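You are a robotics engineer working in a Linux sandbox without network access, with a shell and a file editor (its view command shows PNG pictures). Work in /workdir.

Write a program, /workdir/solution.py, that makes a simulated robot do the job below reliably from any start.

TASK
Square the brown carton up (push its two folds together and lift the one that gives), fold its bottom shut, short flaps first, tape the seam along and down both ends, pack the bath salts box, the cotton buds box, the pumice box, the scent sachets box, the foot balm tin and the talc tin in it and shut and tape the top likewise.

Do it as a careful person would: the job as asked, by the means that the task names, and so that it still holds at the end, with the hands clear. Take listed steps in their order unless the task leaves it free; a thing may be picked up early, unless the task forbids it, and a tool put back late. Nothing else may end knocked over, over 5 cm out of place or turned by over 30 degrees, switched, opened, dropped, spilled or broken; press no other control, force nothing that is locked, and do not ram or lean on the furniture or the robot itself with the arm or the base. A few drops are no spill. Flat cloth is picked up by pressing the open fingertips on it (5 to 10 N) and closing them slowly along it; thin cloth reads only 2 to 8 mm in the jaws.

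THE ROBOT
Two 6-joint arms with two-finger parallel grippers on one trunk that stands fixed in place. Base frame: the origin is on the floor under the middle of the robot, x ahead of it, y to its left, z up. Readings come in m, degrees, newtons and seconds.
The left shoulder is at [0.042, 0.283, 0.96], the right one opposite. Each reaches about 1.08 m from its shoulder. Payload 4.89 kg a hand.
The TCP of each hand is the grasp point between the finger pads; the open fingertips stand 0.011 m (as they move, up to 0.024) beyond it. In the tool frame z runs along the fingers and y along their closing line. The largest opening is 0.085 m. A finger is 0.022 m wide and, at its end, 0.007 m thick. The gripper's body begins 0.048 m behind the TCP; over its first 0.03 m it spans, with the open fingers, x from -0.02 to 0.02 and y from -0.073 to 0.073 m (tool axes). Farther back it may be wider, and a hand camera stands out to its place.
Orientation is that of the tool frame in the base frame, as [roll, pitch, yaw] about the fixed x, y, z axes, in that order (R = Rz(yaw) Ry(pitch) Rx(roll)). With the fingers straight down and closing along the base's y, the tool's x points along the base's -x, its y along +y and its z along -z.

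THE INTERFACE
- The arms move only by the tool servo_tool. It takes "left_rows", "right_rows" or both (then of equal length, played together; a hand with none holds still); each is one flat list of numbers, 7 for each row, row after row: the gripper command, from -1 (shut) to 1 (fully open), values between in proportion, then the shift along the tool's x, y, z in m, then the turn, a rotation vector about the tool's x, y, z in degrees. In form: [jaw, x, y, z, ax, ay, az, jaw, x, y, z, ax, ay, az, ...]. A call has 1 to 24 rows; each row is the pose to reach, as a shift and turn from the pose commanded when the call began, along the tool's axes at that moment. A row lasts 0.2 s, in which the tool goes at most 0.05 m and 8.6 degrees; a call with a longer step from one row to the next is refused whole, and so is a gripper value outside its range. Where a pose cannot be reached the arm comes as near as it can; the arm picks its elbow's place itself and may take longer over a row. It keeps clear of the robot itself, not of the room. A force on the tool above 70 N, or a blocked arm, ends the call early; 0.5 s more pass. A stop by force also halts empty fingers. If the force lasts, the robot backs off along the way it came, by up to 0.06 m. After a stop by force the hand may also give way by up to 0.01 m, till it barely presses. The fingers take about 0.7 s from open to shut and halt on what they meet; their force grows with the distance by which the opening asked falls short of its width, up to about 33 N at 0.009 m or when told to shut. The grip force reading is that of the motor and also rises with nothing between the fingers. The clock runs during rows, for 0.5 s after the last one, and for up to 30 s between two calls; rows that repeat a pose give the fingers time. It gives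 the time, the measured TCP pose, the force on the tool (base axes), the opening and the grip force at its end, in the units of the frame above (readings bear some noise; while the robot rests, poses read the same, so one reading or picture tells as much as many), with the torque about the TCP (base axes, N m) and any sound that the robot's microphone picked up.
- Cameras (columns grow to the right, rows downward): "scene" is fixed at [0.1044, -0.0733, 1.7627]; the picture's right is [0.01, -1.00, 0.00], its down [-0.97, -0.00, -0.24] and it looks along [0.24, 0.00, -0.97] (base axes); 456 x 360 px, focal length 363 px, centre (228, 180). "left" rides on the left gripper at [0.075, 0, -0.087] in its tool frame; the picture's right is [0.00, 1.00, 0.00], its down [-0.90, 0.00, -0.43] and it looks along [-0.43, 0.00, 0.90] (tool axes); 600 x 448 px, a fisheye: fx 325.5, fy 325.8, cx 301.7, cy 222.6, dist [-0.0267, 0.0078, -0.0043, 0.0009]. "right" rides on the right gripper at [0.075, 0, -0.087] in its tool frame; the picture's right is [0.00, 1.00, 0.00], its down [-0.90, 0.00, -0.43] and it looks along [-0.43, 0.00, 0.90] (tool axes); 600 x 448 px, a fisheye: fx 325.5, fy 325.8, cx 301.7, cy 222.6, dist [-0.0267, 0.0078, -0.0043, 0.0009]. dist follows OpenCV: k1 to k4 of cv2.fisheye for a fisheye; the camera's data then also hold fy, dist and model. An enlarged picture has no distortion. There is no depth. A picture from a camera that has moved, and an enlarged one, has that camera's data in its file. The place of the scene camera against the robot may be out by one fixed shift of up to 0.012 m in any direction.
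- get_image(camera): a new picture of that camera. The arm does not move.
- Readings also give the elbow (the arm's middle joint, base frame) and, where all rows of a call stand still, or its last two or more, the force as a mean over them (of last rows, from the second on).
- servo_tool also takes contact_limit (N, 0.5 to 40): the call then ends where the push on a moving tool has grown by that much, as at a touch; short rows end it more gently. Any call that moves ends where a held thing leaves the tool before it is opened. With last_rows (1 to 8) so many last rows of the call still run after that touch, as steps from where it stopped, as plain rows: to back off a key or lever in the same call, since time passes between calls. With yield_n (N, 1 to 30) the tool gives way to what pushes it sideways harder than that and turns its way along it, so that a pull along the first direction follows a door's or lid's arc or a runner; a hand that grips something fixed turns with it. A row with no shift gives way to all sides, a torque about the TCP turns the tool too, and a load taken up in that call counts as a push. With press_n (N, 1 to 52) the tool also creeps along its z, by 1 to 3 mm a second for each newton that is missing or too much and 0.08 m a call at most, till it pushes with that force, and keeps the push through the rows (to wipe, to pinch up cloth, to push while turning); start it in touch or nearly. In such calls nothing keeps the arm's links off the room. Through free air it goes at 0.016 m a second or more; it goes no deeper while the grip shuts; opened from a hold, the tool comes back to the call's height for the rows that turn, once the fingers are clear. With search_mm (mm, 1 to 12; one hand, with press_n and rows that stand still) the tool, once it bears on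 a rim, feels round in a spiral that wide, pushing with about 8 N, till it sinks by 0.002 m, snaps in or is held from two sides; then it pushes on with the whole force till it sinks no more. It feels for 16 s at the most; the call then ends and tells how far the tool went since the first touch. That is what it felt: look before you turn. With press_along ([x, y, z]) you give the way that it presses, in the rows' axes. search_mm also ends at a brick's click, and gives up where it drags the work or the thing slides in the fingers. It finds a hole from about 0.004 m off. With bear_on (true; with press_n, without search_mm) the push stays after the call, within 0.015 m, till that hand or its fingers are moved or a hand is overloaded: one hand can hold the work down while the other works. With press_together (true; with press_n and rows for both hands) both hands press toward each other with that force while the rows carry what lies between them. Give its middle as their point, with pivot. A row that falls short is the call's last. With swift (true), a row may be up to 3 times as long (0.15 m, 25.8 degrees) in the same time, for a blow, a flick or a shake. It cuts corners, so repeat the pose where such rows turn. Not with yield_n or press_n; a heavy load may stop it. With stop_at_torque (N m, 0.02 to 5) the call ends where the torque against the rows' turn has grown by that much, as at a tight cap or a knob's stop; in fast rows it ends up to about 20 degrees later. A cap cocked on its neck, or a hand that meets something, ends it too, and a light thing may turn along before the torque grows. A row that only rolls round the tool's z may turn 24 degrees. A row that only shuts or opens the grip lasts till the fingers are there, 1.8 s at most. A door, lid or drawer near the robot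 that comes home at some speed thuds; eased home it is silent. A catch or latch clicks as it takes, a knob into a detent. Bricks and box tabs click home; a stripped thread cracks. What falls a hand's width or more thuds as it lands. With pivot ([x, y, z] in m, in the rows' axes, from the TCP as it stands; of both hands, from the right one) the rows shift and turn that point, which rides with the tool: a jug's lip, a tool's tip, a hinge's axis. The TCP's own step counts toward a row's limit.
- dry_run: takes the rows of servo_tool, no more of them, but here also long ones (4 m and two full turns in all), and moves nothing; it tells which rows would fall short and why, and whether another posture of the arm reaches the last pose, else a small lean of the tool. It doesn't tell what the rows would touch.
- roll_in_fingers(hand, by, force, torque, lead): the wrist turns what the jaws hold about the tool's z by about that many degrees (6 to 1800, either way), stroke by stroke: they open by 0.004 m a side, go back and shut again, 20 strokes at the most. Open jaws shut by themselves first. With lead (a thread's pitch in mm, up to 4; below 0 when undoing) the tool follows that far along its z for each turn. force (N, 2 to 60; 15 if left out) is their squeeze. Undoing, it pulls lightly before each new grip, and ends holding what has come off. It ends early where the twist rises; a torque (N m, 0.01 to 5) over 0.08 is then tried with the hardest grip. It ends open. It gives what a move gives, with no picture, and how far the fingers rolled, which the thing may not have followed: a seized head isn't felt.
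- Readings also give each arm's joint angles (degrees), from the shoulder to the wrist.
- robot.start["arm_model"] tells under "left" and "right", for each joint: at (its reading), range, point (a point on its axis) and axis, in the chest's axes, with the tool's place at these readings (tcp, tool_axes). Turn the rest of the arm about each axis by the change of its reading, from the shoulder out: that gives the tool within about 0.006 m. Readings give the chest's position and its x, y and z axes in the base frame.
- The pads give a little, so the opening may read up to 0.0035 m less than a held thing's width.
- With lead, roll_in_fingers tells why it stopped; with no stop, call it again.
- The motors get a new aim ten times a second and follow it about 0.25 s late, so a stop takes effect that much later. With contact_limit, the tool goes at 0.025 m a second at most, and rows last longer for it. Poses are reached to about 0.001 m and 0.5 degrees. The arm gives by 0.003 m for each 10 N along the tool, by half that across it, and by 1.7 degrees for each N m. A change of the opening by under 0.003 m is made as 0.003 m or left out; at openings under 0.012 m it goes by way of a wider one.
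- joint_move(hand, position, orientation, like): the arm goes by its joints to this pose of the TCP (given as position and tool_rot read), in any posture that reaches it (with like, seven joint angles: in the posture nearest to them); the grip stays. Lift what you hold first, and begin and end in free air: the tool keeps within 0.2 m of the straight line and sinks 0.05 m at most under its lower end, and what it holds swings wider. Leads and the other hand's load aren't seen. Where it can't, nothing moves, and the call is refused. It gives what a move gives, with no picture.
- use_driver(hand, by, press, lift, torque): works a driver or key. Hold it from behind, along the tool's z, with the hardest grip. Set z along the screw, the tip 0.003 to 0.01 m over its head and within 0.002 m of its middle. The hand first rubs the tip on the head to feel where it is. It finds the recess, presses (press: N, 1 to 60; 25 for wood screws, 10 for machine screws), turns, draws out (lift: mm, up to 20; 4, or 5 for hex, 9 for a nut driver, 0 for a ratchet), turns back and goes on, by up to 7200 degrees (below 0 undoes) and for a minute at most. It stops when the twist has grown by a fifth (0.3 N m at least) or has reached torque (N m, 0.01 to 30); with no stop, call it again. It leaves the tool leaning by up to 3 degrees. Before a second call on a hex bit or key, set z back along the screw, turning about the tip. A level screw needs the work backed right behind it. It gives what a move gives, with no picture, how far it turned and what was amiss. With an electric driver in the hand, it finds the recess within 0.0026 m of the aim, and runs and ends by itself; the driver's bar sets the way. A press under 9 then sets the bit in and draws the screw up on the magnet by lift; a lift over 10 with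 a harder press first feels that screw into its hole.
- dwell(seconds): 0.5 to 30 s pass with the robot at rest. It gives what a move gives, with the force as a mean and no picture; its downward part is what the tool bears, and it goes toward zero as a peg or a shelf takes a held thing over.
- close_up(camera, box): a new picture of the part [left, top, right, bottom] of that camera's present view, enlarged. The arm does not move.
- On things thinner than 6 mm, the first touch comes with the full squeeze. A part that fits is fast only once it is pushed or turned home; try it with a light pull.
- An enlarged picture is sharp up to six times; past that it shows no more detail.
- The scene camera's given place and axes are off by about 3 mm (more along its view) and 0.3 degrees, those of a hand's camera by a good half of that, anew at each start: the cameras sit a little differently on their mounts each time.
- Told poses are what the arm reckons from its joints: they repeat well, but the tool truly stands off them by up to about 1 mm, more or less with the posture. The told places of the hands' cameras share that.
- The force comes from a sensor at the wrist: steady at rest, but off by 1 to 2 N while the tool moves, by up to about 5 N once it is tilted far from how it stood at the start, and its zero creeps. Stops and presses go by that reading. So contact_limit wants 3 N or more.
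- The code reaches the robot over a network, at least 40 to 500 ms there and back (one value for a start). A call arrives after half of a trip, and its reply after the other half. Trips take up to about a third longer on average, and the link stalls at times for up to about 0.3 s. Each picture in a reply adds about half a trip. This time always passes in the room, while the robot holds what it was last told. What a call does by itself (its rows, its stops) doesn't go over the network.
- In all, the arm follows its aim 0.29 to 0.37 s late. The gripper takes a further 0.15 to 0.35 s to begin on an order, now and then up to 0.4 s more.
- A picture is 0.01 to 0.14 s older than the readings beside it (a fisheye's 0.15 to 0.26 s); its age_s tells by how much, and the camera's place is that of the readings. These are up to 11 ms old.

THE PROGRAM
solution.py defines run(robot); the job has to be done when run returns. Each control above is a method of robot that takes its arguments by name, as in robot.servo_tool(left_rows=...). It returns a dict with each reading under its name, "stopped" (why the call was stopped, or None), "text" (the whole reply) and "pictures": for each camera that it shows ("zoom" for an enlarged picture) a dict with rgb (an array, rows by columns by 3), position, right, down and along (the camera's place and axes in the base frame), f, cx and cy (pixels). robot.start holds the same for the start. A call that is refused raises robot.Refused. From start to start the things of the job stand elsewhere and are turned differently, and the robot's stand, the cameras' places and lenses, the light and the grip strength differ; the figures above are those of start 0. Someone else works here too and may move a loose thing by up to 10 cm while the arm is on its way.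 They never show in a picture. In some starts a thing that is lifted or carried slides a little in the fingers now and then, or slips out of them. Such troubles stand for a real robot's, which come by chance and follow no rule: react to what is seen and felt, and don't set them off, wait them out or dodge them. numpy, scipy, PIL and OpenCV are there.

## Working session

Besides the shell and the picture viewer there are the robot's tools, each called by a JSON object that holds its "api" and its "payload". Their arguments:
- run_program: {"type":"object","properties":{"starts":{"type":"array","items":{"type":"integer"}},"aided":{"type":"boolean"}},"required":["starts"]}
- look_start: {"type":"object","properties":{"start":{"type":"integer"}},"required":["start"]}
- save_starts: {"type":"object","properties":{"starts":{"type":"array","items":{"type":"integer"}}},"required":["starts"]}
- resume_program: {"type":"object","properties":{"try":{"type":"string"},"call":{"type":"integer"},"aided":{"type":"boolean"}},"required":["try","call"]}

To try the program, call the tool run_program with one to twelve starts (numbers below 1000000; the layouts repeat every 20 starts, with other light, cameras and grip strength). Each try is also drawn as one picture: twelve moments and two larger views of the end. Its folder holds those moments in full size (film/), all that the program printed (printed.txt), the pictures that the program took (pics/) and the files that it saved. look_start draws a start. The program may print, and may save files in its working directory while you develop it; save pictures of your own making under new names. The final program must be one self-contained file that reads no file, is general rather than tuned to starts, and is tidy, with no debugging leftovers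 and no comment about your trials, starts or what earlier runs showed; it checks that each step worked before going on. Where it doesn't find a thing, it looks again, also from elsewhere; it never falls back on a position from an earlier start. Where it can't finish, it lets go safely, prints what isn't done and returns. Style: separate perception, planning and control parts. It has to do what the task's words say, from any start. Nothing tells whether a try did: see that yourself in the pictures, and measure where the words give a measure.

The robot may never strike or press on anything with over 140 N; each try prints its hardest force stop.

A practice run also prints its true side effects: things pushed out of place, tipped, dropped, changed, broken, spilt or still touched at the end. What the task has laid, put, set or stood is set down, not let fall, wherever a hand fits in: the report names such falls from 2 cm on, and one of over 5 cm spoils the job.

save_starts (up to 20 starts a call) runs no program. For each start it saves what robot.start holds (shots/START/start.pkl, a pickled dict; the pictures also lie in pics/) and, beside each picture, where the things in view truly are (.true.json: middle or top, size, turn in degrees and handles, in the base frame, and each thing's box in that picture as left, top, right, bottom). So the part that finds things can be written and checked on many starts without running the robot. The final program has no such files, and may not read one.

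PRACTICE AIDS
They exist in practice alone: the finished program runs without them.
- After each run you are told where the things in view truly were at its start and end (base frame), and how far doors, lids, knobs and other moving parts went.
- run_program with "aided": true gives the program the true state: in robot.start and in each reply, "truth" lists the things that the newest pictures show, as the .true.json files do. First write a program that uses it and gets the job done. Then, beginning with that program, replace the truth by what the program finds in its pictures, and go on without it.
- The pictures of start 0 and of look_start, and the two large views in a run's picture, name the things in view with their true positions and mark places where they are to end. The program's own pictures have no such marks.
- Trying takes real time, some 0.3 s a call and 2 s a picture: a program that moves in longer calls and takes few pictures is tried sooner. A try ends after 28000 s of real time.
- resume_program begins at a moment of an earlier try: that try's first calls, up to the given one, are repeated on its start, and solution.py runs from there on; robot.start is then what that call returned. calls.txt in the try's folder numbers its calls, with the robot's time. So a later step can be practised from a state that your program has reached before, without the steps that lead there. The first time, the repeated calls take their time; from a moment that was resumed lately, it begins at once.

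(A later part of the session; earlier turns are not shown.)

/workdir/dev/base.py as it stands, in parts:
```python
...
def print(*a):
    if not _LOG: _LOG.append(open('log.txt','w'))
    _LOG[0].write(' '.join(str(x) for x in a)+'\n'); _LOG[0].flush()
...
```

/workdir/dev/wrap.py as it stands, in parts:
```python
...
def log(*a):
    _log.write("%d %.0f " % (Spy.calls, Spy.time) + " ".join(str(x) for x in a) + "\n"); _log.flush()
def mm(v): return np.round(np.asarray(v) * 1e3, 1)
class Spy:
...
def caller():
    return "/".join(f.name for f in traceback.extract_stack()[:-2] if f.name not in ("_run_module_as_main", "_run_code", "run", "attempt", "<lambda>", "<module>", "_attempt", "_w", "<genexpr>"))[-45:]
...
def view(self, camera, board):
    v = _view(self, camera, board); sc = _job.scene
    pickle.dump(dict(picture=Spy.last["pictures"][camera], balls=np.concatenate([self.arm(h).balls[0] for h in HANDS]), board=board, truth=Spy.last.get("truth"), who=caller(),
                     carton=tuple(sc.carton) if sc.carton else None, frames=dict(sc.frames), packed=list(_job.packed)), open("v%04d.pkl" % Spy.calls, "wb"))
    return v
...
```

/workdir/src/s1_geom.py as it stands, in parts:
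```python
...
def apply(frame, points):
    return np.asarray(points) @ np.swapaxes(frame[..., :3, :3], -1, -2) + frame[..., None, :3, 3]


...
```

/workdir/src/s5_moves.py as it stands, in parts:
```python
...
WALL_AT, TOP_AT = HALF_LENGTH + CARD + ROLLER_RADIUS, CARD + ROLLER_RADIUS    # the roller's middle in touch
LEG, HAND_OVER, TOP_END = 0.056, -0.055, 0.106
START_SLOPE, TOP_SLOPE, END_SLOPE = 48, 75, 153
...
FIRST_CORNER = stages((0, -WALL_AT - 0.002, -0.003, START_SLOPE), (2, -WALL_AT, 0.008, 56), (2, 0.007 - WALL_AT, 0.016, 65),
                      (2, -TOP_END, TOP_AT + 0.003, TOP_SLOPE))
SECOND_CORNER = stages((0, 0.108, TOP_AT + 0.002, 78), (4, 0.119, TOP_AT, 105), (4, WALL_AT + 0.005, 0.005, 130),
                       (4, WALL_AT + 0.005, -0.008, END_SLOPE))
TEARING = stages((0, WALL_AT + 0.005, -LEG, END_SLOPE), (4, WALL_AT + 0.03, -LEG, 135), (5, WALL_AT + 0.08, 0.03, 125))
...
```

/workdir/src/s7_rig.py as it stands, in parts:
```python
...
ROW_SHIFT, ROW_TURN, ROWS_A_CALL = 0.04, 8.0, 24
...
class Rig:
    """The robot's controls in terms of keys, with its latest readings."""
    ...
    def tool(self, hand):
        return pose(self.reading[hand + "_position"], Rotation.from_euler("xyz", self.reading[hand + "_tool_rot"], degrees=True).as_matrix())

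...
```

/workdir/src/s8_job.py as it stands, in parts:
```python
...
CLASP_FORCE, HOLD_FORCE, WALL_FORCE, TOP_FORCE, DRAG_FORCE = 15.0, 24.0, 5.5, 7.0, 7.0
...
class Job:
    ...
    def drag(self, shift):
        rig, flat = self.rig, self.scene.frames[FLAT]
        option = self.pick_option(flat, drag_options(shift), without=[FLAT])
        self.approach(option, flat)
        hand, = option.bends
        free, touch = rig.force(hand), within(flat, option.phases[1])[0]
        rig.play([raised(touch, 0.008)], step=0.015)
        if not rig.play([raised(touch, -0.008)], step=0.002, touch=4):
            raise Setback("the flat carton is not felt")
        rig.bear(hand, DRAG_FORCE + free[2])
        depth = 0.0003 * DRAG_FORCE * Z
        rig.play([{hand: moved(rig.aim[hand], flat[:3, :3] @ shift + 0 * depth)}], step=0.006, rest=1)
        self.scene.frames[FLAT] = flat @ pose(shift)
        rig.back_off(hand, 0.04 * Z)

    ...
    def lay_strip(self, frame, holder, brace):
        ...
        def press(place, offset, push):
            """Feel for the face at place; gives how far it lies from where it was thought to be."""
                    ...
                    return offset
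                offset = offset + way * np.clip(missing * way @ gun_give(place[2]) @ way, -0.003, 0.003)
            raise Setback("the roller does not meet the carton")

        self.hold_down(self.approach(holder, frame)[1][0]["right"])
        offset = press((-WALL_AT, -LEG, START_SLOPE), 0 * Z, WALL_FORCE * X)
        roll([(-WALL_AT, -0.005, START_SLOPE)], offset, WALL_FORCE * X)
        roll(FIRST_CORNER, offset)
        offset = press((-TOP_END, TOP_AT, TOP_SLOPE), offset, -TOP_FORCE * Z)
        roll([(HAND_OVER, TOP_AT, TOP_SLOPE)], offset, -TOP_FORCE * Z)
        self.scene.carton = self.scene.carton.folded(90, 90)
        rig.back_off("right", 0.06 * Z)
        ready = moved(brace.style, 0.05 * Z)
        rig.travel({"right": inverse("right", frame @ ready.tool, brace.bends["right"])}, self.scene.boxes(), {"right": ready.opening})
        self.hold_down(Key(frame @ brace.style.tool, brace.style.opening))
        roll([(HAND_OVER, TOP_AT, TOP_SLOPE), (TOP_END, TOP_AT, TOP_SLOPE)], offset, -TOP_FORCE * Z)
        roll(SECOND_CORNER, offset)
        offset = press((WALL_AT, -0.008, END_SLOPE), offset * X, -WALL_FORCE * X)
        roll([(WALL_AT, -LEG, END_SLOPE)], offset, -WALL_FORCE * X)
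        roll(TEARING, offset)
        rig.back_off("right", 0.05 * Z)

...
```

```bash
cd /workdir && cat src/s3_see.py; cat dev/wrap.py; cat build.py
```

```text
# ======================================================================================
# Perception
# ======================================================================================

CHROMA = np.array([[1, 0], [-0.5, 0.866], [-0.5, -0.866]], np.float32)
COARSE, FINE = (0.04, 0.025, 0.012), (0.012, 0.006, 0.004, 0.004)    # how far edges are sought, round by round
Found = namedtuple("Found", "thing support merit")    # support: the share of its outline that the pictures bear out


class View:
    """A picture with its camera. What the arms hide in it reads as NaN."""

    def __init__(self, picture, balls, board=None):
        self.origin = np.array(picture["position"], float)
        self.axes = Rotation.from_matrix(np.column_stack([picture[axis] for axis in ("right", "down", "along")])).as_matrix()
        self.focal = np.array([picture["f"], picture.get("fy", picture["f"])])
        self.centre = np.array([picture["cx"], picture["cy"]]) - 0.5
        self.warp = picture["dist"] if picture.get("model") == "fisheye" else None
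        self.rgb = cv2.GaussianBlur(np.float32(picture["rgb"]), (0, 0), 0.7)
        self.tint, self.grey, self.cache = np.zeros(2, np.float32), 130.0, {}
        hidden = np.uint8(self.rgb.max(-1) < 12) | self.cover(self.rims(balls))
        self.rgb[cv2.dilate(hidden, np.ones((5, 5), np.uint8)) > 0] = np.nan
        if board is not None:
            self.balance(board)

    def project(self, points):
        local = (points - self.origin) @ self.axes
        if self.warp is None:
            return self.centre + self.focal * local[..., :2] / np.maximum(local[..., 2:], 0.01)
        aside = np.linalg.norm(local[..., :2], axis=-1, keepdims=True) + 1e-9
        angle = np.minimum(np.arctan2(aside, local[..., 2:]), 1.9)
        angle = angle * (1 + sum(k * angle ** (2 * power + 2) for power, k in enumerate(self.warp)))
        return self.centre + self.focal * angle * local[..., :2] / aside

    def rims(self, balls):
        """The outlines of those balls that lie before the camera, as rings of directions."""
        away = balls[:, :3] - self.origin
        distance = np.linalg.norm(away, axis=-1)
        before = (distance > balls[:, 3] + 0.01) & (away @ self.axes[:, 2] > 0.1 * distance)
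        ahead, spread = unit(away[before])[:, None], (balls[:, 3] / distance)[before, None, None]
        first, angles = unit(np.cross(ahead, (0.3, 0.9, 0.1))), np.arange(0, 360, 30)[:, None]
        ring = first * cos(angles) + np.cross(ahead, first) * sin(angles)
        return self.origin + ahead * np.sqrt(1 - spread ** 2) + ring * spread

    def cover(self, polygons):
        mask = np.zeros(self.rgb.shape[:2], np.uint8)
        for polygon in np.int32(np.clip(self.project(polygons), -3000, 3000) * 16):
            cv2.fillPoly(mask, [polygon], 1, shift=4)
        return mask

    def hide(self, faces):
        """Leave out the part of the picture that shows some known thing."""
        self.rgb[cv2.dilate(self.cover(outline(faces).reshape(len(faces), -1, 3)), np.ones((7, 7), np.uint8)) > 0] = np.nan
        self.cache.clear()

    def balance(self, board):
        """Take the grey board as the measure of the light's colour and strength."""
        colours = self.colours(apply(board, grid(BOARD_HALF - 0.01, 0.015))).reshape(-1, 3)
        colours = colours[np.linalg.norm(np.nan_to_num(chroma(colours), nan=1), axis=-1) < 0.08]
        if len(colours) > 30:
            self.tint, self.grey = np.median(chroma(colours), 0), np.median(colours)
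            self.cache.clear()

    def colours(self, points):
        return sample(self.rgb, self.project(points))

    def likeness(self, colour):
        """An image of how much each pixel is of a colour, from 0 to 1; gloss may turn it white."""
        if colour not in self.cache:
            if colour.hue is None:
                value = 1.6 - self.rgb.mean(-1) / 140
            else:
                along, off = np.moveaxis((chroma(self.rgb) - self.tint) @ np.float32(turned(Z, colour.hue)[:2, :2]), -1, 0)
                value = (along - np.abs(off) * (1.5 if colour.glossy else 1.0)) / colour.depth
            if colour.glossy:
                value = np.maximum(value, 0) + np.clip((self.rgb.min(-1) - self.grey - 25) / max(215 - self.grey, 40), 0, 1)
            self.cache[colour] = np.float32(np.clip(value, 0, 1))
        return self.cache[colour]

    def edges(self, points, colour, reach):
        """Seek the thing's edge across the outline of a model, given as points round each face.

        Gives which points were used, their normals in metres for each pixel, and the gaps (NaN: no edge).
        """
        pixels = self.project(points)
        normals = unit(np.gradient(pixels, axis=2)[..., ::-1] * (1, -1) + 1e-9).reshape(-1, 2)
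        pixels, mask = pixels.reshape(-1, 2), np.float32(self.cover(points.reshape(len(points), -1, 3)))
        sides = sample(mask, pixels - 2.5 * normals) - sample(mask, pixels + 2.5 * normals)
        image = self.likeness(colour)
        used = np.flatnonzero((np.abs(np.nan_to_num(sides)) > 0.9) & np.isfinite(sample(image, pixels)))
        if not len(used):
            return used, np.zeros((0, 2)), np.zeros(0)
        normals = normals[used] * np.sign(sides[used])[:, None]
        scale = np.linalg.norm(points.reshape(-1, 3)[used] - self.origin, axis=-1)[:, None] / self.focal[0]
        shares = np.linspace(-1, 1, 41)
        places = pixels[used, None] + (shares * reach / scale)[..., None] * normals[:, None]
        width = (np.maximum(1.5, reach / scale / 20) * normals)[:, None]
        drops = np.max([np.nan_to_num(sample(each, places - width) - sample(each, places + width))
                        for each in (image, self.likeness(colour._replace(glossy=False)))], 0)
        best = np.argmax(drops * (1 - 0.4 * np.abs(shares)), -1)
        strong = drops[np.arange(len(used)), best] > 0.2
        return used, normals * scale, np.where(strong, shares[best] * reach, np.nan)


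def chroma(rgb):
    return rgb @ CHROMA / (rgb.sum(-1, keepdims=True) + 12)


def sample(image, pixels):
    places = np.float32(pixels).reshape(-1, pixels.shape[-2], 2)
    values = cv2.remap(image, places, None, cv2.INTER_LINEAR, borderValue=(np.nan,) * 3)
    return values.reshape(pixels.shape[:-1] + image.shape[2:])


def grid(half, step):
    """Points on a level rectangle round the origin."""
    xs, ys = np.meshgrid(np.arange(-half[0], half[0] + 1e-6, step), np.arange(-half[1], half[1] + 1e-6, step), indexing="ij")
    return np.stack([xs, ys, 0 * xs], -1)


def mean_seen(values, axis=0):
    """The mean of what is not hidden, or NaN."""
    count = np.isfinite(values).sum(axis)
    return np.nansum(values, axis) / np.where(count, count, np.nan)


def fit(views, faces_at, values, colour, reaches):
    """Move a model onto the edges in some pictures. Its values are x, y and any number of angles."""
    values = np.array(values, float)
    steps = np.diag([0.001, 0.001] + [0.5] * (len(values) - 2))
    for reach in reaches:
        points = outline(faces_at(values))
        nudged = np.array([outline(faces_at(values + step)).reshape(-1, 3) for step in steps])
        lengths = np.linalg.norm(np.gradient(points, axis=2), axis=-1).ravel()
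        parts = []
        for view in views:
            used, normals, gaps = view.edges(points, colour, reach)
            motion = view.project(nudged[:, used]) - view.project(points.reshape(-1, 3)[used])
            parts.append(np.column_stack([lengths[used], gaps, (motion * normals).sum(-1).T]))
        parts = np.concatenate(parts)
        in_view, parts = parts[:, 0].sum(), parts[np.isfinite(parts[:, 1])]
        weights, gaps, slopes = parts[:, 0], parts[:, 1], parts[:, 2:]
        change, left = np.zeros(len(values)), 0 * gaps
        for _ in range(4):
            weighted = slopes * (weights / (1 + (4 * left / reach) ** 2))[:, None]
            change = np.linalg.solve(weighted.T @ slopes + 2e-9 * np.eye(len(values)), weighted.T @ gaps)
            left = gaps - slopes @ change
        values += change @ steps
    met = weights[np.abs(left) < 0.001 + 0.3 * reach].sum()
    return Found(values, met / (in_view + 0.03), met - (in_view - met) / 2)


def best_fit(views, faces_at, starts, colour):
    """Fit roughly from each of the starts, then finely from the best of them."""
    if len(starts) > 1:
        rough = sorted((fit(views, faces_at, start, colour, COARSE) for start in starts), key=lambda found: -found.merit)
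        starts = [found.thing for found in rough[:4]]
    return max((fit(views, faces_at, start, colour, FINE) for start in starts), key=lambda found: found.merit)


def find_rigid(views, faces, colour, frames):
    """Find a rigid thing on the board, beginning at some likely frames."""
    level = frames[0][2, 3]

    def frame_at(values):
        return placed(values[0], values[1], level, values[2])

    found = best_fit(views, lambda values: apply(frame_at(values), faces), [(*f[:2, 3], yaw_of(f)) for f in frames], colour)
    return found._replace(thing=frame_at(found.thing))


def densest(views, colour, area, half, size):
    """The place in a level area where the pictures show most of a colour over a patch of some size."""
    step = size / 12
    points = apply(area, grid(half, step))
    plain = colour._replace(glossy=False)
    share = np.nan_to_num(mean_seen([sample(view.likeness(plain), view.project(points)) for view in views]))
    share = cv2.blur(np.float32(share) ** 2, (12, 12), borderType=cv2.BORDER_CONSTANT)
    return points[np.unravel_index(np.argmax(share), share.shape)]


def around(frame, alongs=(0,), acrosses=(0,), yaws=(0,)):
    return [frame @ placed(x, y, 0, yaw) for x, y, yaw in product(alongs, acrosses, yaws)]


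def search_flat(views, area, half):
    """The flat carton in a level area, not yet knowing which fold gives."""
    place = densest(views, BROWN, area, half, 0.22)
    return find_rigid(views, FLAT_FACES, BROWN, around(pose(place), (-0.04, 0.04), (-0.04, 0.04), range(0, 180, 30)))


def giving_fold_ahead(views, flat):
    """Turn the flat carton's frame so that the slots between the upper flaps lie at its +x."""
    def darkness(x):
        points = [[(x + shift, side * y, 3 * CARD) for y in np.linspace(0.062, 0.118, 12)]
                  for shift in np.linspace(-0.012, 0.012, 25) for side in (1, -1)]
        lines = np.array([np.nan_to_num(view.colours(apply(flat, points)).mean(-1), nan=np.inf) for view in views])
        lines = np.median(lines, -1).reshape(len(views), -1, 2)
        usual = np.median(lines, 1)
        return np.sum(1 - lines.min(1)[np.isfinite(usual)] / usual[np.isfinite(usual)])

    slot = HALF_LENGTH - HALF_WIDTH
    return flat if darkness(slot) >= darkness(-slot) else flat @ turned(Z, 180)


def find_board(views, flat):
    """The dark board under the flat carton."""
    guess = flat @ turned(Z, 90 if flat[0, 1] > 0 else -90)
    return find_rigid(views, BOARD_FACES, DARK, around(guess, (-0.05, 0, 0.05), np.arange(-0.18, 0.19, 0.06), (-12, 0, 12)))


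def search_gun(views, board):
    level = board @ pose(GUN_HALF[2] * Z)
    hub = densest(views, RED, level @ pose(0.026 * Z), BOARD_HALF + 0.05, 0.055)
    frames = [placed(hub[0], hub[1], level[2, 3], yaw) @ pose(-GUN_ROLL) for yaw in range(0, 360, 20)]
    return find_rigid(views, GUN_RED_FACES, RED, frames)


def search_good(views, board, name):
    good = GOODS[name]
    place = densest(views, good.colour, board @ pose(good.size[2] * Z), BOARD_HALF + 0.02, good.size[1])
    frames = around(pose((place[0], place[1], BOARD_Z)), yaws=(0, 0) if good.round else range(0, 180, 30))
    return find_rigid(views, RIGID[name].faces, good.colour, frames)


def search(views, board, name):
    if name == FLAT:
        return search_flat(views, board, BOARD_HALF)
    return search_gun(views, board) if name == GUN else search_good(views, board, name)


def find_carton(views, carton, wide=False):
    """The opened carton near where it is thought to be; its skew is sought while no flap holds it."""
    count = 3 if any(carton.top + carton.bottom) else 4

    def carton_at(values):
        return Carton(*values, *carton[count:])

    shifts = product((-0.1, -0.05, 0, 0.05, 0.1), (-0.1, -0.05, 0, 0.05, 0.1), (-15, 15)) if wide else [(0, 0, 0)] * 2
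    starts = [np.add(carton[:count], (*shift, 0)[:count]) for shift in shifts]
    found = best_fit(views, lambda values: carton_at(values).faces(), starts, BROWN)
    return found._replace(thing=carton_at(found.thing))




# ---- development wrapper
import pickle, base64, sys, time, traceback, json
np.set_printoptions(precision=1, suppress=True, linewidth=200)
_log = open("log.txt", "w")
_job = None
def log(*a):
    _log.write("%d %.0f " % (Spy.calls, Spy.time) + " ".join(str(x) for x in a) + "\n"); _log.flush()
def mm(v): return np.round(np.asarray(v) * 1e3, 1)
class Spy:
    calls, time, truth, last = 0, 0, {}, None
    def __init__(s, robot): s.robot, s.start, s.Refused = robot, robot.start, robot.Refused
    def __getattr__(s, name):
        def call(**kw):
            r = getattr(s.robot, name)(**kw); Spy.calls += 1; Spy.time = r.get("time_s", Spy.time); Spy.last = r
            for t in r.get("truth") or []: Spy.truth[t["name"]] = dict(t, call=Spy.calls)
            for l in r["text"].split("\n"):
                if not l.startswith(("left_", "right_", "time_s", "chest", "left joints", "right joints", "stops so far", "taken", "hardest press", "heard: rip")) or "snap" in l: log("  MSG", l[:230])
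            return r
        return call
def caller():
    return "/".join(f.name for f in traceback.extract_stack()[:-2] if f.name not in ("_run_module_as_main", "_run_code", "run", "attempt", "<lambda>", "<module>", "_attempt", "_w", "<genexpr>"))[-45:]
_play = Rig.play
def play(self, rows, step=ROW_SHIFT, rest=0, touch=None):
    try: return _play(self, rows, step, rest, touch)
    finally:
        c = caller()
        if "follow" not in c:
            log(c, *["%s z%.0f e%.1f F%s T%s o%.1f g%.0f" % (h[0], self.tool(h)[2, 3] * 1e3, apart(self.tool(h), self.aim[h].tool)[0] * 1e3, self.force(h), np.round(np.array(self.reading[h + "_wrist_torque"]) * 10, 1), self.opening(h) * 1e3, self.reading[h + "_grasp_force"]) for h in HANDS if any(h in r for r in rows)])
Rig.play = play
_follow = Rig.follow
def follow(self, path, openings):
    ok = _follow(self, path, openings)
    cross = [h for i, h in enumerate(HANDS) if path[:, i, 4].min() * path[:, i, 4].max() < 0]
    if cross or not ok: log("  route", "ok" if ok else "OFF", "crossing", cross, np.array([self.joints(h) for h in HANDS]).ravel() - path[-1].ravel())
    return ok
Rig.follow = follow
_view = Rig.view
def view(self, camera, board):
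    v = _view(self, camera, board); sc = _job.scene
    pickle.dump(dict(picture=Spy.last["pictures"][camera], balls=np.concatenate([self.arm(h).balls[0] for h in HANDS]), board=board, truth=Spy.last.get("truth"), who=caller(),
                     carton=tuple(sc.carton) if sc.carton else None, frames=dict(sc.frames), packed=list(_job.packed)), open("v%04d.pkl" % Spy.calls, "wb"))
    return v
Rig.view = view
def true_carton():
    T = {k: v for k, v in Spy.truth.items() if v["call"] >= Spy.calls - 1}; g = lambda n: np.array(T["brown carton" + n]["centre"]) if "brown carton" + n in T else None
    s = ""
    for a, b in ((" left wall", " right wall"), ("", " back wall")):
        if g(a) is not None and g(b) is not None: d = g(a) - g(b); s += " c%s dir %.1f" % (mm((g(a) + g(b)) / 2), np.degrees(np.arctan2(d[1], d[0])))
    return s + " " + " ".join("%s=%.0f" % ("".join({"back": "k", "bottom": "B"}.get(w, w[0]) for w in k.split()[2:]), v["now"]) for k, v in sorted(T.items()) if "now" in v and k.startswith("brown"))
def described(name, frame):
    t = Spy.truth.get("red tape gun" if name == GUN else name)
    s = "%s %s %.1f" % (name, mm(frame[:2, 3]), yaw_of(frame))
    return s + (" err %s %.1f" % (mm(frame[:2, 3] - t["centre"][:2]), (yaw_of(frame) - t["yaw"] + 90) % 180 - 90) if t else "")
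def spy_on(name, say):
    inner = globals()[name]
    def _w(*a, **k):
        t0 = time.process_time(); r = inner(*a, **k); s = say(r, *a)
        if s: log(name, s, "(%.1fs)" % (time.process_time() - t0))
        return r
    globals()[name] = _w
spy_on("find_carton", lambda r, v, c, *a: "sup %.2f merit %.2f %s yaw %.1f skew %.1f roll %d %s %s moved %s | %s" % (r.support, r.merit, mm(r.thing[:2]), r.thing.yaw, r.thing.skew, c.roll, np.int32(c.top), np.int32(c.bottom), mm(np.subtract(r.thing[:2], c[:2])), true_carton()))
spy_on("search", lambda r, v, b, n: "sup %.2f %s" % (r.support, described(n, r.thing)))
spy_on("plan_carry", lambda r, *a: "None" if not r else "%s %.0f roll %d %s" % (mm(r[0][:2]), r[0].yaw, r[0].roll, np.int32(list(r[1].values())).tolist()))
spy_on("plan_packing", lambda r, n, *a: "%s %s room %.0f lean %.0f" % (n, list(r[0].bends), r[2] * 1e3, np.degrees(np.arcsin(-r[0].style.tool[0, 2]))))
_near = Scene.near
def near(self, name, views):
    r = _near(self, name, views); log("near sup %.2f" % r.support, described(name, r.thing)); return r
Scene.near = near
_clear = Job.get_clear
def get_clear(self):
    log("SETBACK", traceback.format_exc().splitlines()[-1], [f.name for f in traceback.extract_tb(sys.exc_info()[2])][1:])
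    if HALT: raise SystemExit
    _clear(self)
Job.get_clear = get_clear
_attempt = Job.attempt
def attempt(self, step, n=[-1]):
    n[0] += 1; sc = self.scene
    if n[0] < FIRST: return None
    if n[0] == FIRST and STATE:
        sc.board, sc.frames, c, self.gun_home, g, self.packed, Spy.calls = pickle.loads(base64.b64decode(STATE))
        sc.carton = Carton(*c) if c else None
        self.gun_grip = gun_option(*g)
    if self.gun_grip: pickle.dump((sc.board, sc.frames, tuple(sc.carton) if sc.carton else None, self.gun_home, (self.gun_grip.style, self.gun_grip.bends["left"]), self.packed, Spy.calls), open("state%d.pkl" % n[0], "wb"))
    log("=== STEP", n[0])
    if n[0] > LAST: raise SystemExit
    return _attempt(self, step)
Job.attempt = attempt
def run(robot):
    global _job
    _job = Job(Spy(robot))
    try: _job.run()
    except SystemExit: log("halted")
    except Exception: log(traceback.format_exc()); raise
#!/usr/bin/env python3
"""build.py final | build.py [from=RUN:STEP] [last=N] [halt=0/1] [extra=file]"""
import sys,glob,base64,pickle,py_compile
src=''.join(open(f).read() for f in sorted(glob.glob('src/s[1-8]_*.py')))
if sys.argv[1:]!=['final']:
    a=dict(x.split('=') for x in sys.argv[1:]); state=None; first=0
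    if 'from' in a:
        run,first=a['from'].split(':'); d,=glob.glob('runs/%03d_*'%int(run)) if '_' not in run else ['runs/'+run]
        raw=open(f'{d}/state{first}.pkl','rb').read(); state=base64.b64encode(raw).decode(); print('resume',d,'call',pickle.loads(raw)[-1])
    src+='\nFIRST, LAST, HALT, STATE = %s, %s, %s, %r\n'%(first,a.get('last',99),a.get('halt',0),state)+open('dev/wrap.py').read()
    if 'extra' in a: src+=open(a['extra']).read()
open('solution.py','w').write(src); py_compile.compile('solution.py')
```

```bash
cd /workdir && tail -32 runs/035_start2/log.txt | cut -c1-220; echo; tail -32 runs/035_start16/log.txt | cut -c1-220; ls runs/035_start2 runs/035_start2/film; cat dev/e16.py | head -150
```

```text
75 186 fold_long_flaps r z986 e0.4 F[-0.2  1.3  0.3] T[-2.1 -0.6 -3.4] o3.6 g25
76 190 fold_long_flaps r z948 e0.3 F[-0.2  4.2  2.2] T[ 0.2  3.6 -7.7] o3.6 g25
77 195 fold_long_flaps l z1002 e0.6 F[-0.1  0.   0.5] T[ 0.  -0.3  0.2] o40.3 g0
78 199 fold_long_flaps l z971 e2.8 F[-3.5  2.3  8.6] T[0.8 1.5 0. ] o41.6 g3
79 202 fold_long_flaps r z959 e0.3 F[0.4 4.1 1.5] T[-1.7  2.2 -5.3] o12.7 g0
80 204 fold_long_flaps l z954 e4.4 F[-0.3 -0.1  8.9] T[ 0.4 -0.1  0.2] o40.8 g1
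81 206   MSG stopped in row 5 (left hand): the held thing left the tool; the commanded pose is now the measured one
82 207 fold_long_flaps l z1030 e0.5 F[ 0.2 -0.3  0. ] T[ 0.5  0.2 -0.1] o39.5 g0
84 219   route ok crossing ['right'] [ 0.  -0.   0.1  0.1  0.1  0.  -0.   0.2 -0.2 -0.4  0.1 -0.1]
86 219 find_carton sup 0.77 merit 3.28 [586.  129.4] yaw -135.4 skew 0.0 roll -180 [0 0] [85 51] moved [ 3.4 -2.3] |  c[587. 130. 874.] dir 45.0 c[587.  130.5 874. ] dir 133.7 kBf=45 kw=91 fBf=43 lBf=88 lw=89 rBf=88 rw=8
86 219 find_carton sup 0.55 merit 1.67 [585.9 129.6] yaw -136.0 skew 0.0 roll -180 [0 0] [80  0] moved [ 3.2 -2.1] |  c[587. 130. 874.] dir 45.0 c[587.  130.5 874. ] dir 133.7 kBf=45 kw=91 fBf=43 lBf=88 lw=89 rBf=88 rw=8
86 219 === STEP 5
89 230   route ok crossing ['right'] [ 0.   0.   0.1 -0.   0.   0.2  0.  -0.1  0.   0.   0.1 -0.3]
92 234 near sup 0.78 tape gun [902.4 327. ] -47.4 err [-1.6 -2. ] -0.4
92 234 search sup 0.78 tape gun [902.4 327. ] -47.4 err [-1.6 -2. ] -0.4 (0.4s)
94 237 near sup 0.78 tape gun [900.6 328.5] -47.4 err [-3.4 -0.5] -0.4
95 238 tape/take_gun l z807 e0.9 F[ 0.5 -0.3 -0.7] T[0.5 0.7 0. ] o55.1 g0
96 240 tape/take_gun l z778 e0.8 F[ 0.2 -0.7 -0.2] T[0.9 0.3 0.2] o55.1 g0
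97 243 tape/take_gun/grip l z778 e0.9 F[0.8 0.  0.1] T[-0.3 -1.4  0.6] o22.1 g29
98 244 tape/take_gun l z847 e0.8 F[ 0.1 -0.3 -3.1] T[1.  1.9 0. ] o22.1 g29
102 263   route ok crossing ['left'] [-0.  -0.1 -0.1 -0.1 -0.1  0.2  0.1 -0.  -0.3 -0.3 -0.2 -0. ]
103 266 tape/lay_strip/hold_down r z946 e5.6 F[-1.1 -0.7 10.6] T[-0.9  0.7 -0.2] o83.2 g5
105 271 tape/lay_strip/press/roll l z984 e1.2 F[ 0.5  2.9 -5.7] T[-0.7  0.5 -2.7] o22.1 g29
106 273 tape/lay_strip/press/roll l z988 e1.1 F[ 0.6  2.5 -5.3] T[-0.3  0.7 -2.4] o22.1 g29
107 274 tape/lay_strip/press/roll l z988 e0.8 F[ 0.6  2.3 -5.5] T[-0.4  0.6 -2.2] o22.1 g29
108 276 tape/lay_strip/press/roll l z989 e1.5 F[ 0.7  2.8 -5.1] T[-0.1  1.1 -2.6] o22.1 g28
109 278 tape/lay_strip/press/roll l z988 e0.8 F[-0.1  2.7 -5.6] T[-0.6  0.5 -1.9] o22.1 g29
110 279 tape/lay_strip/press/roll l z988 e1.1 F[ 0.6  2.6 -5.2] T[-0.3  0.9 -2.5] o22.1 g28
111 281 tape/lay_strip/press/roll l z988 e1.4 F[ 0.9  2.4 -5.4] T[-0.4  0.8 -2.6] o22.1 g29
112 282 tape/lay_strip/press/roll l z987 e1.1 F[ 0.7  2.2 -5.4] T[-0.9  1.4 -3.5] o22.1 g29
112 282 SETBACK <run_path>.Setback: the roller does not meet the carton ['tape', 'lay_strip', 'press']
112 282 halted

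80 207 fold_long_flaps r z948 e0.7 F[-1.3  1.2  3.2] T[ 0.4  2.5 -4.3] o3.6 g30
81 212 fold_long_flaps l z1002 e0.4 F[ 0.1 -0.2  0.5] T[0.2 0.1 0.1] o39.9 g0
82 216 fold_long_flaps l z972 e4.0 F[-4.   1.4  8.6] T[-0.5  1.7  0.4] o41.2 g2
83 219 fold_long_flaps r z960 e0.9 F[-2.5  2.1  0.9] T[-0.8  0.2 -4.5] o12.8 g0
84 220 fold_long_flaps l z954 e4.4 F[ 0.4 -0.1  9.6] T[0.7 0.4 0.4] o41.6 g1
85 223 fold_long_flaps l z1030 e0.5 F[ 0.5 -0.2 -0.9] T[ 0.2  0.6 -0.1] o39.9 g0
90 238 find_carton sup 0.72 merit 2.42 [503.5 110.7] yaw -130.0 skew 0.0 roll -180 [0 0] [85 51] moved [ 1.5 -3.5] |  c[506. 111. 874.] dir 50.5 c[505.5 111.  874. ] dir 139.5 kBf=43 ktf=2 kw=91 fBf=41 lBf=87 lw=89 rBf=8
90 238 find_carton sup 0.42 merit 0.56 [503.1 111.4] yaw -130.5 skew 0.0 roll -180 [0 0] [80  0] moved [ 1.1 -2.9] |  c[506. 111. 874.] dir 50.5 c[505.5 111.  874. ] dir 139.5 kBf=43 ktf=2 kw=91 fBf=41 lBf=87 lw=89 rBf=8
90 238 === STEP 5
95 249 near sup 0.87 tape gun [557.2 520.5] -2.0 err [ 0.2 -1.5] 0.0
95 249 search sup 0.87 tape gun [557.2 520.5] -2.0 err [ 0.2 -1.5] 0.0 (0.4s)
99 268   route ok crossing ['left'] [ 0.   0.1 -0.2 -0.2 -0.2 -0.2 -0.1  0.   0.  -0.1  0.  -0.1]
100 268 near sup 0.83 tape gun [555.3 520.7] -2.3 err [-1.7 -1.3] -0.3
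101 269 tape/take_gun l z807 e0.5 F[0.5 0.6 0.6] T[-0.9  0.7  0.1] o55.2 g0
102 271 tape/take_gun l z777 e0.2 F[0.9 0.2 0.8] T[-0.3  1.2  0.1] o55.2 g0
103 274 tape/take_gun/grip l z777 e0.4 F[-0.6  0.6 -0.2] T[-1.9 -1.7  0.7] o22.1 g33
104 275 tape/take_gun l z847 e0.7 F[ 1.1  0.5 -4.8] T[-1.8  4.4 -0.3] o22.1 g34
108 294 tape/lay_strip/hold_down r z947 e5.9 F[ 0.8  1.2 11.4] T[-1.5  1.4  0.3] o82.3 g5
110 299 tape/lay_strip/press/roll l z983 e0.9 F[1.4 1.5 1.5] T[ 4.1  8.1 -2.7] o22.1 g33
111 301 tape/lay_strip/press/roll l z988 e1.5 F[0.4 0.3 1. ] T[ 2.1  8.6 -4.1] o22.1 g33
112 302 tape/lay_strip/press/roll l z989 e2.6 F[-1.7 -1.7  1.3] T[ 0.2 10.5 -5.3] o22.1 g34
113 304 tape/lay_strip/press/roll l z988 e2.3 F[-2.5 -1.7  1.6] T[-0.1 11.2 -5.8] o22.1 g34
114 306 tape/lay_strip/roll l z1038 e2.0 F[-1.2 -1.8 -0.1] T[-0.7 10.8 -5.2] o22.1 g34
115 310 tape/lay_strip/roll l z1112 e1.0 F[1.1 1.4 1.1] T[ 5.   6.8 -2.2] o22.1 g34
116 311 tape/lay_strip/press/roll l z1114 e1.1 F[0.9 1.2 0.7] T[ 4.7  6.3 -2. ] o22.1 g34
117 313 tape/lay_strip/press/roll l z1108 e0.8 F[1.8 1.9 1.2] T[ 5.3  7.  -3.4] o22.1 g34
118 314 tape/lay_strip/press/roll l z1105 e1.8 F[-0.5 -0.2  4.2] T[ 2.9  7.7 -4.1] o22.1 g34
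119 316 tape/lay_strip/press/roll l z1104 e2.9 F[-1.  -0.5  5. ] T[ 2.   7.3 -4.7] o22.1 g34
120 317 tape/lay_strip/press/roll l z1103 e4.0 F[-1.6 -0.5  6.8] T[ 2.5  6.9 -4.8] o22.1 g34
121 319 tape/lay_strip/roll l z1109 e10.1 F[-7.9 -6.4 19. ] T[-12.3   8.8 -10.2] o27.9 g34
121 319 SETBACK <run_path>.Setback: the gun turns in the fingers ['tape', 'lay_strip', 'roll']
121 319 halted
runs/035_start2:
calls.txt
film
film.png
log.txt
pics
printed.txt
solution.py
state1.pkl
state2.pkl
state3.pkl
state4.pkl
state5.pkl
v0003.pkl
v0005.pkl
v0006.pkl
v0008.pkl
v0009.pkl
v0011.pkl
v0013.pkl
v0015.pkl
v0017.pkl
v0019.pkl
v0020.pkl
v0029.pkl
v0030.pkl
v0040.pkl
v0041.pkl
v0045.pkl
v0046.pkl
v0060.pkl
v0061.pkl
v0069.pkl
v0070.pkl
v0085.pkl
v0086.pkl
v0090.pkl
v0092.pkl
v0094.pkl

runs/035_start2/film:
00_0s.png
01_17s.png
02_37s.png
03_56s.png
04_76s.png
05_94s.png
06_115s.png
07_140s.png
08_173s.png
09_206s.png
10_251s.png
11_282s.png
def run(robot):
    try: run2(robot)
    except SystemExit: pass
def run2(robot):
    b=Bot(robot)
    c=np.array([0.3955,0.245,0.925]); e=rot(Z,-84)@X; w=np.cross(Z,e); E=np.array([e,w,Z])
    def bear(F,n=10):
        p,R=b.cmd['right']; r=b.play(right=[(p,R,b.jaw['right'])]*n,press_n=F,press_along=list(map(float,R.T@-Z)),bear_on=True); b.sync('right'); b.show('bear','right')
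    bear(24)
    G=lambda *a:gun_row(c,e,*a)
    def rep(t):
        r=roller_now(b,GRIP,DOWN)-c; p,R=b.cmd['left']; rc=p+R@DOWN.T@(ROLLER-GRIP)-c
        print(t,'cmd',np.round(E@rc*1e3,1),'is',np.round(E@r*1e3,1),'F',np.round(E@(b.force('left')-f0),1),'M',np.round(E@(np.array(b.last['left_wrist_torque'])-t0),2)[1],'R',np.round(E@b.force('right'),1),'o',b.last['left_opening'])
    def run_(keys,t): b.play(left=[G(*k) for k in keys]); rep(t)
    b.go('left',*G(-0.14,-0.056,45)); b.note(robot.dwell(seconds=0.5)); f0=b.force('left'); t0=np.array(b.last['left_wrist_torque']); rep('free')
    s0=-0.127; F=6; FT=8; zt=0.015; zd=-0.056
    def seg(keys,t,n):
        rows=[]
        for k0,k1,m in zip(keys[:-1],keys[1:],n): rows+=lerp(k0,k1,m)
        run_(rows,t)
        if b.last['left_opening']>0.0235: raise SystemExit
    seg([(-0.14,zd,45,0,0),(s0,zd,45,0,0),(s0,zd,45,0,F)],'press',(3,3))
    seg([(s0,zd,45,0,F),(s0,-0.005,45,0,F)],'wall',(7,))
    seg([(s0,-0.005,45,0,F),(s0,-0.003,48,0,0),(s0+0.002,0.008,56,0,0),(s0+0.009,0.016,65,0,0),(-0.108,0.017,75,90,0),(-0.108,zt,75,90,FT)],'over',(2,2,2,2,3))
    seg([(-0.108,zt,75,90,FT),(-0.06,zt,75,90,FT)],'top',(6,))
    o=e*0.342-w*0.94; back=Z*0.4226+o*0.9063; RH=frame(-back,x=o); H=lambda z:(c+0.05*e-0.055*w+(z+0.013)*Z+back*0.0235,RH,-0.5)
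    b.sync('right'); b.grip('right',0.2); b.go('right',b.cmd['right'][0]+0.06*Z+0.03*e,step=0.03); rep('left it')
    b.play(right=jpath(b,'right',[cam_pose(c-0.12*w+0.1*e+0.1*Z,c-0.1*e,Z),H(0.06),H(0.02)])); b.go('right',*H(0.0),step=0.01); bear(24,12); rep('held')
    s1=0.124
    seg([(-0.06,zt,75,90,FT),(0.02,zt,75,90,FT)],'top',(7,))
    seg([(0.02,zt,75,90,FT),(0.106,zt,75,90,FT)],'top',(8,))
    seg([(0.106,zt,75,90,FT),(0.108,0.017,78,90,0),(0.119,0.015,105,90,0),(s1+0.003,0.005,130,90,0),(s1+0.003,-0.008,155,180,0),(s1,-0.008,155,180,F)],'over',(2,4,4,4,3))
    seg([(s1,-0.008,155,180,F),(s1,-0.03,155,180,F)],'wall',(3,))
    seg([(s1,-0.03,155,180,F),(s1,zd,155,180,F)],'wall',(4,))
    run_(lerp((s1,zd,155,180,F),(s1+0.004,zd,155,180,0),3),'off')
    run_(lerp((s1+0.004,zd,155,180,0),(s1+0.008,zd-0.02,140,180,0),4),'tilt')
    run_(lerp((s1+0.008,zd-0.02,140,180,0),(s1+0.02,zd-0.02,128,180,0),4),'tilt')
    for d in (0.04,0.06,0.08,0.1):
        run_(lerp((s1+d-0.02,zd-0.02,128,180,0),(s1+d,zd-0.02,128,180,0),2),'out')
    b.go('right',b.cmd['right'][0]+0.03*Z,step=0.015); b.go('right',b.cmd['right'][0]-0.03*w)
    b.go('left',*G(s1+0.09,0.06,120)); print('A'); b.go('left',*G(0.0,0.1,90)); print('B'); b.go('left',*G(-0.25,0.1,70)); print('C',b.last['left_joint angles'])
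    g=np.array([0.458,0.516,0.777]); Gm=rot(Z,-2); p=g+Gm@GRIP; Rr=Gm@DOWN
    b.play(left=jpath(b,'left',[(p+0.3*Z+0.05*Y,Rr)])); print('D',b.last['left_joint angles']); b.go('left',p+0.02*Z); b.go('left',p-0.003*Z,contact_limit=4); b.show('down','left'); b.grip('left',0.2); b.go('left',p+0.15*Z)
    b.go('right',b.cmd['right'][0]+0.15*Z)
    b.play(right=jpath(b,'right',[cam_pose(c-0.1*w+0.27*e+0.1*Z,c+0.07*e,Z)]),left=jpath(b,'left',[cam_pose(c-0.27*e+0.12*Z,c-0.07*e,Z)]))
    zoom_at(b,'right',c+0.08*e-0.02*Z,130); zoom_at(b,'left',c-0.08*e-0.02*Z,130); lookall(b)
```

View /workdir/runs/035_start2/film.png

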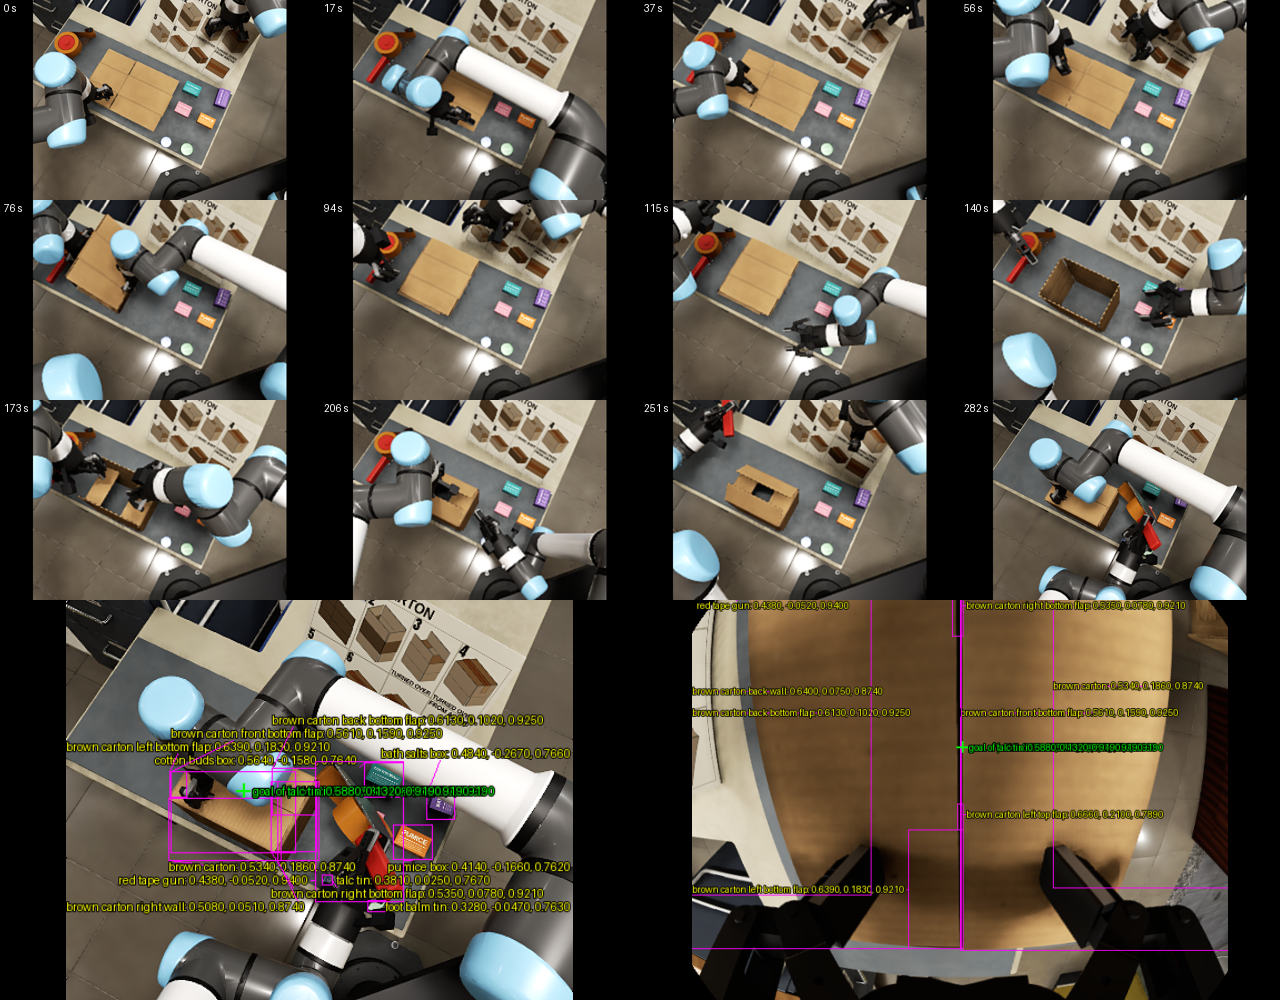

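```bash
cd /workdir && python3 -c "
from PIL import Image
a=Image.open('runs/035_start2/film/10_251s.png'); b=Image.open('runs/035_start2/film/11_282s.png'); c=Image.open(sorted(__import__('glob').glob('runs/035_start16/film/*'))[-1]); print(a.size)
m=Image.new('RGB',(a.width*3,a.height)); m.paste(a,(0,0)); m.paste(b,(a.width,0)); m.paste(c,(2*a.width,0)); m=m.resize((1700,int(1700*m.height/m.width))); m.save('tmp/m.png')"; sed -n 95,106p runs/035_start2/calls.txt | cut -c1-200; cat runs/035_start2/printed.txt | tail; grep -i "gun" -A0 shots/2/pics/*scene.true.json | head -3 | cut -c1-600
```

```text
(640, 400)
95 238.2 s servo_tool
96 240.3 s servo_tool
97 242.7 s servo_tool
98 244.4 s servo_tool
99 251.2 s servo_tool
100 256.3 s servo_tool
101 261.2 s servo_tool
102 262.7 s servo_tool
103 266.3 s servo_tool
104 269.5 s servo_tool
105 271.4 s servo_tool
106 273.0 s servo_tool
```

View /workdir/tmp/m.png

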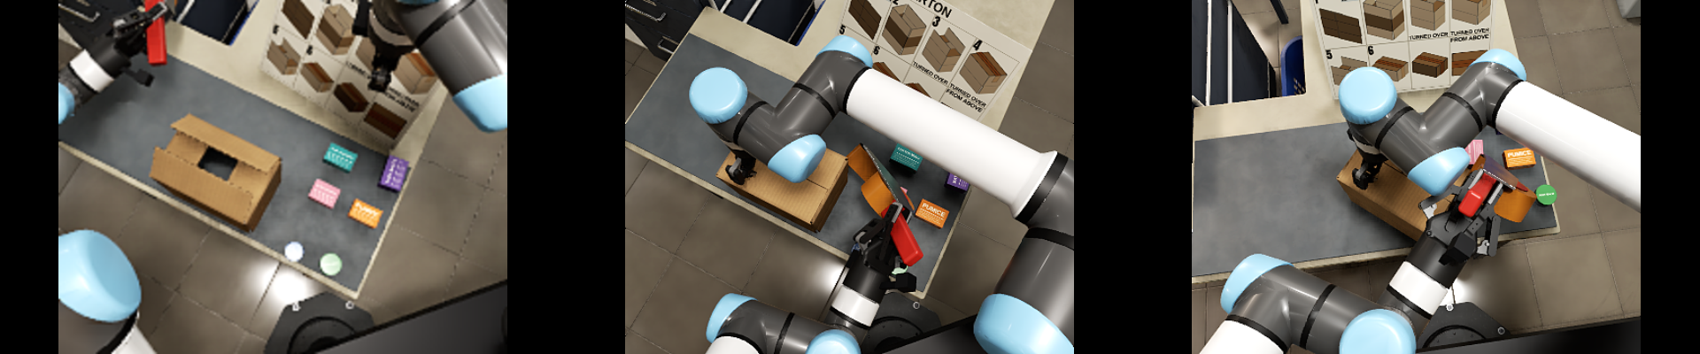

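```bash
cd /workdir && python3 - <<'E'
import re
p='src/s5_moves.py'; s=open(p).read()
s=s.replace("LEG, HAND_OVER, TOP_END = 0.056, -0.055, 0.106","LEG, WALL_TOP, TOP_START, HAND_OVER, TOP_END = 0.056, -0.014, -0.099, -0.055, 0.105")
s=s.replace("(2, -TOP_END, TOP_AT + 0.003, TOP_SLOPE))","(2, TOP_START, TOP_AT + 0.003, TOP_SLOPE))")
s=s.replace("(4, WALL_AT + 0.005, -0.008, END_SLOPE))","(4, WALL_AT + 0.005, WALL_TOP, END_SLOPE))")
open(p,'w').write(s)
p='src/s8_job.py'; s=open(p).read()
s=s.replace("press((-TOP_END, TOP_AT","press((TOP_START, TOP_AT").replace("press((WALL_AT, -0.008, END_SLOPE)","press((WALL_AT, WALL_TOP, END_SLOPE)")
s=s.replace("        depth = 0.0003 * DRAG_FORCE * Z\n","").replace(" + 0 * depth","")
open(p,'w').write(s)
E
cat > dev/x_gun.py <<'E'

_p2 = Rig.play
def play2(self, rows, step=ROW_SHIFT, rest=0, touch=None):
    r = _p2(self, rows, step, rest, touch); c = caller()
    if self.loads["left"] is not None and any(k in c for k in ("follow", "take_gun", "hold_down")):
        l = self.loads["left"]; self.loads["left"] = None
        self.view("left", None); self.loads["left"] = l
        pickle.dump(self.tool("left"), open("t%04d.pkl" % Spy.calls, "wb"))
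        t = Spy.truth.get("red tape gun"); log("gun in tool", mm(apply(np.linalg.inv(self.tool("left")), [t["centre"]])[0]), "gravity", np.round(-self.tool("left")[2, :3] * 10), Spy.last["left_wrist_torque"])
    return r
Rig.play = play2
E
./build.py from=035_start2:5 last=5 halt=1 extra=dev/x_gun.py
```

```text
resume runs/035_start2 call 86
```

{"api": "resume_program", "payload": {"try": "035_start2", "call": 86, "aided": true}}

```text
start 2: the program crashed; ended at 245 s after 13 calls; force stops 0; side effects: tape gun is still touched; picture: runs/036_start2/film.png
truly, at the start (base frame, m): bath salts box middle [0.484, -0.267, 0.766], turned -39.0 degrees; brown carton inside top [0.679, 0.183, 0.826], turned -135.0 degrees; cotton buds box middle [0.564, -0.158, 0.764], turned -135.0 degrees; pumice box middle [0.414, -0.166, 0.762], turned -135.0 degrees; scent sachets box middle [0.49, -0.09, 0.763], turned -135.0 degrees; foot balm tin middle [0.328, -0.047, 0.763], turned 80.0 degrees; talc tin middle [0.381, 0.025, 0.767], turned 13.0 degrees; carton leaflet middle [0.769, -0.246, 0.873], turned -142.0 degrees; brown carton front bottom flap middle [0.648, 0.215, 0.75], turned to 0.0 degrees (shut 90.0, open 0.0); brown carton left bottom flap middle [0.675, 0.237, 0.756], turned to 0.0 degrees (shut 90.0, open 0.0); brown carton back bottom flap middle [0.542, 0.109, 0.759], turned to 0.0 degrees (shut 90.0, open 0.0); brown carton right bottom flap middle [0.52, 0.081, 0.752], turned to -0.0 degrees (shut 90.0, open 0.0); brown carton left wall middle [0.736, 0.177, 0.756], turned to 2.0 degrees (shut 90.0, open 0.0); brown carton back wall middle [0.605, 0.046, 0.759], turned to 178.0 degrees (shut 90.0, open 0.0); packing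 board middle [0.672, 0.099, 0.744], turned -135.0 degrees; brown carton right wall middle [0.58, 0.021, 0.752], turned to 2.0 degrees (shut 90.0, open 0.0)
truly, at the end (base frame, m): brown carton middle [0.534, 0.186, 0.874], turned -135.0 degrees; bath salts box middle [0.484, -0.267, 0.766], turned -39.0 degrees; brown carton inside top [0.588, 0.131, 0.919], turned -135.0 degrees; cotton buds box middle [0.564, -0.158, 0.764], turned -135.0 degrees; pumice box middle [0.414, -0.166, 0.762], turned -135.0 degrees; scent sachets box middle [0.49, -0.09, 0.763], turned -135.0 degrees; foot balm tin middle [0.328, -0.047, 0.763], turned 80.0 degrees; talc tin middle [0.381, 0.025, 0.767], turned 13.0 degrees; red tape gun middle [0.907, 0.324, 0.831], turned -47.0 degrees; brown carton left wall middle [0.666, 0.209, 0.874], turned to 88.7 degrees (shut 90.0, open 0.0); brown carton left top flap middle [0.666, 0.209, 0.79], turned to 0.0 degrees (shut 90.0, open 0.0); brown carton left bottom flap middle [0.638, 0.183, 0.923], turned to 87.5 degrees (shut 90.0, open 0.0); packing board middle [0.672, 0.099, 0.744], turned -135.0 degrees; brown carton back wall middle [0.64, 0.075, 0.874], turned to 91.3 degrees (shut 90.0, open 0.0); brown carton back top flap middle [0.639, 0.076, 0.786], turned to 1.4 degrees (shut 90.0, open 0.0); brown carton back bottom flap middle [0.621, 0.094, 0.952], turned to 44.8 degrees (shut 90.0, open 0.0)
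truly, parts that move: brown carton front bottom flap turns from 90 (shut) to 0 (open) degrees: 0 at the start, 0 to 84.3 on the way, 43 at the end; brown carton left bottom flap turns from 90 (shut) to 0 (open) degrees: 0 at the start, 0 to 135 on the way, 87.5 at the end; brown carton back bottom flap turns from 90 (shut) to 0 (open) degrees: 0 at the start, 0 to 84 on the way, 44.8 at the end; brown carton right bottom flap turns from 90 (shut) to 0 (open) degrees: -0 at the start, -0 to 145.6 on the way, 87.6 at the end; brown carton left wall turns from 90 (shut) to 0 (open) degrees: 2 at the start, 2 to 127.3 on the way, 88.7 at the end; brown carton back wall turns from 90 (shut) to 0 (open) degrees: 178 at the start, 52.7 to 178 on the way, 91.3 at the end; brown carton right wall turns from 90 (shut) to 0 (open) degrees: 2 at the start, 2 to 127.3 on the way, 88.7 at the end; brown carton right top flap turns from 90 (shut) to 0 (open) degrees: -0 at the start, -0 to -0 on the way, -0 at the end
Traceback (most recent call last):
  File "solution.py", line 1822, in run
    try: _job.run()
         ~~~~~~~~^^
  File "solution.py", line 1393, in run
    trouble = self.attempt(step)
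  File "solution.py", line 1817, in attempt
    return _attempt(self, step)
  File "solution.py", line 1406, in attempt
    return step()
  File "solution.py", line 1611, in tape
    self.take_gun()
    ~~~~~~~~~~~~~^^
  File "solution.py", line 1633, in take_gun
    rig.play([{"left": moved(lifted[0]["left"], opening=0.0)}], step=0.015)
    ~~~~~~~~^^^^^^^^^^^^^^^^^^^^^^^^^^^^^^^^^^^^^^^^^^^^^^^^^^^^^^^^^^^^^^^
  File "solution.py", line 1833, in play2
    t = Spy.truth.get("red tape gun"); log("gun in tool", mm(apply(np.linalg.inv(self.tool("left")), [t["centre"]])[0]), "gravity", np.round(-self.tool("left")[2, :3] * 10), Spy.last["left_wrist_torque"])
                                                                                                                                                                              ~~~~~~~~^^^^^^^^^^^^^^^^^^^^^
KeyError: 'left_wrist_torque'
```

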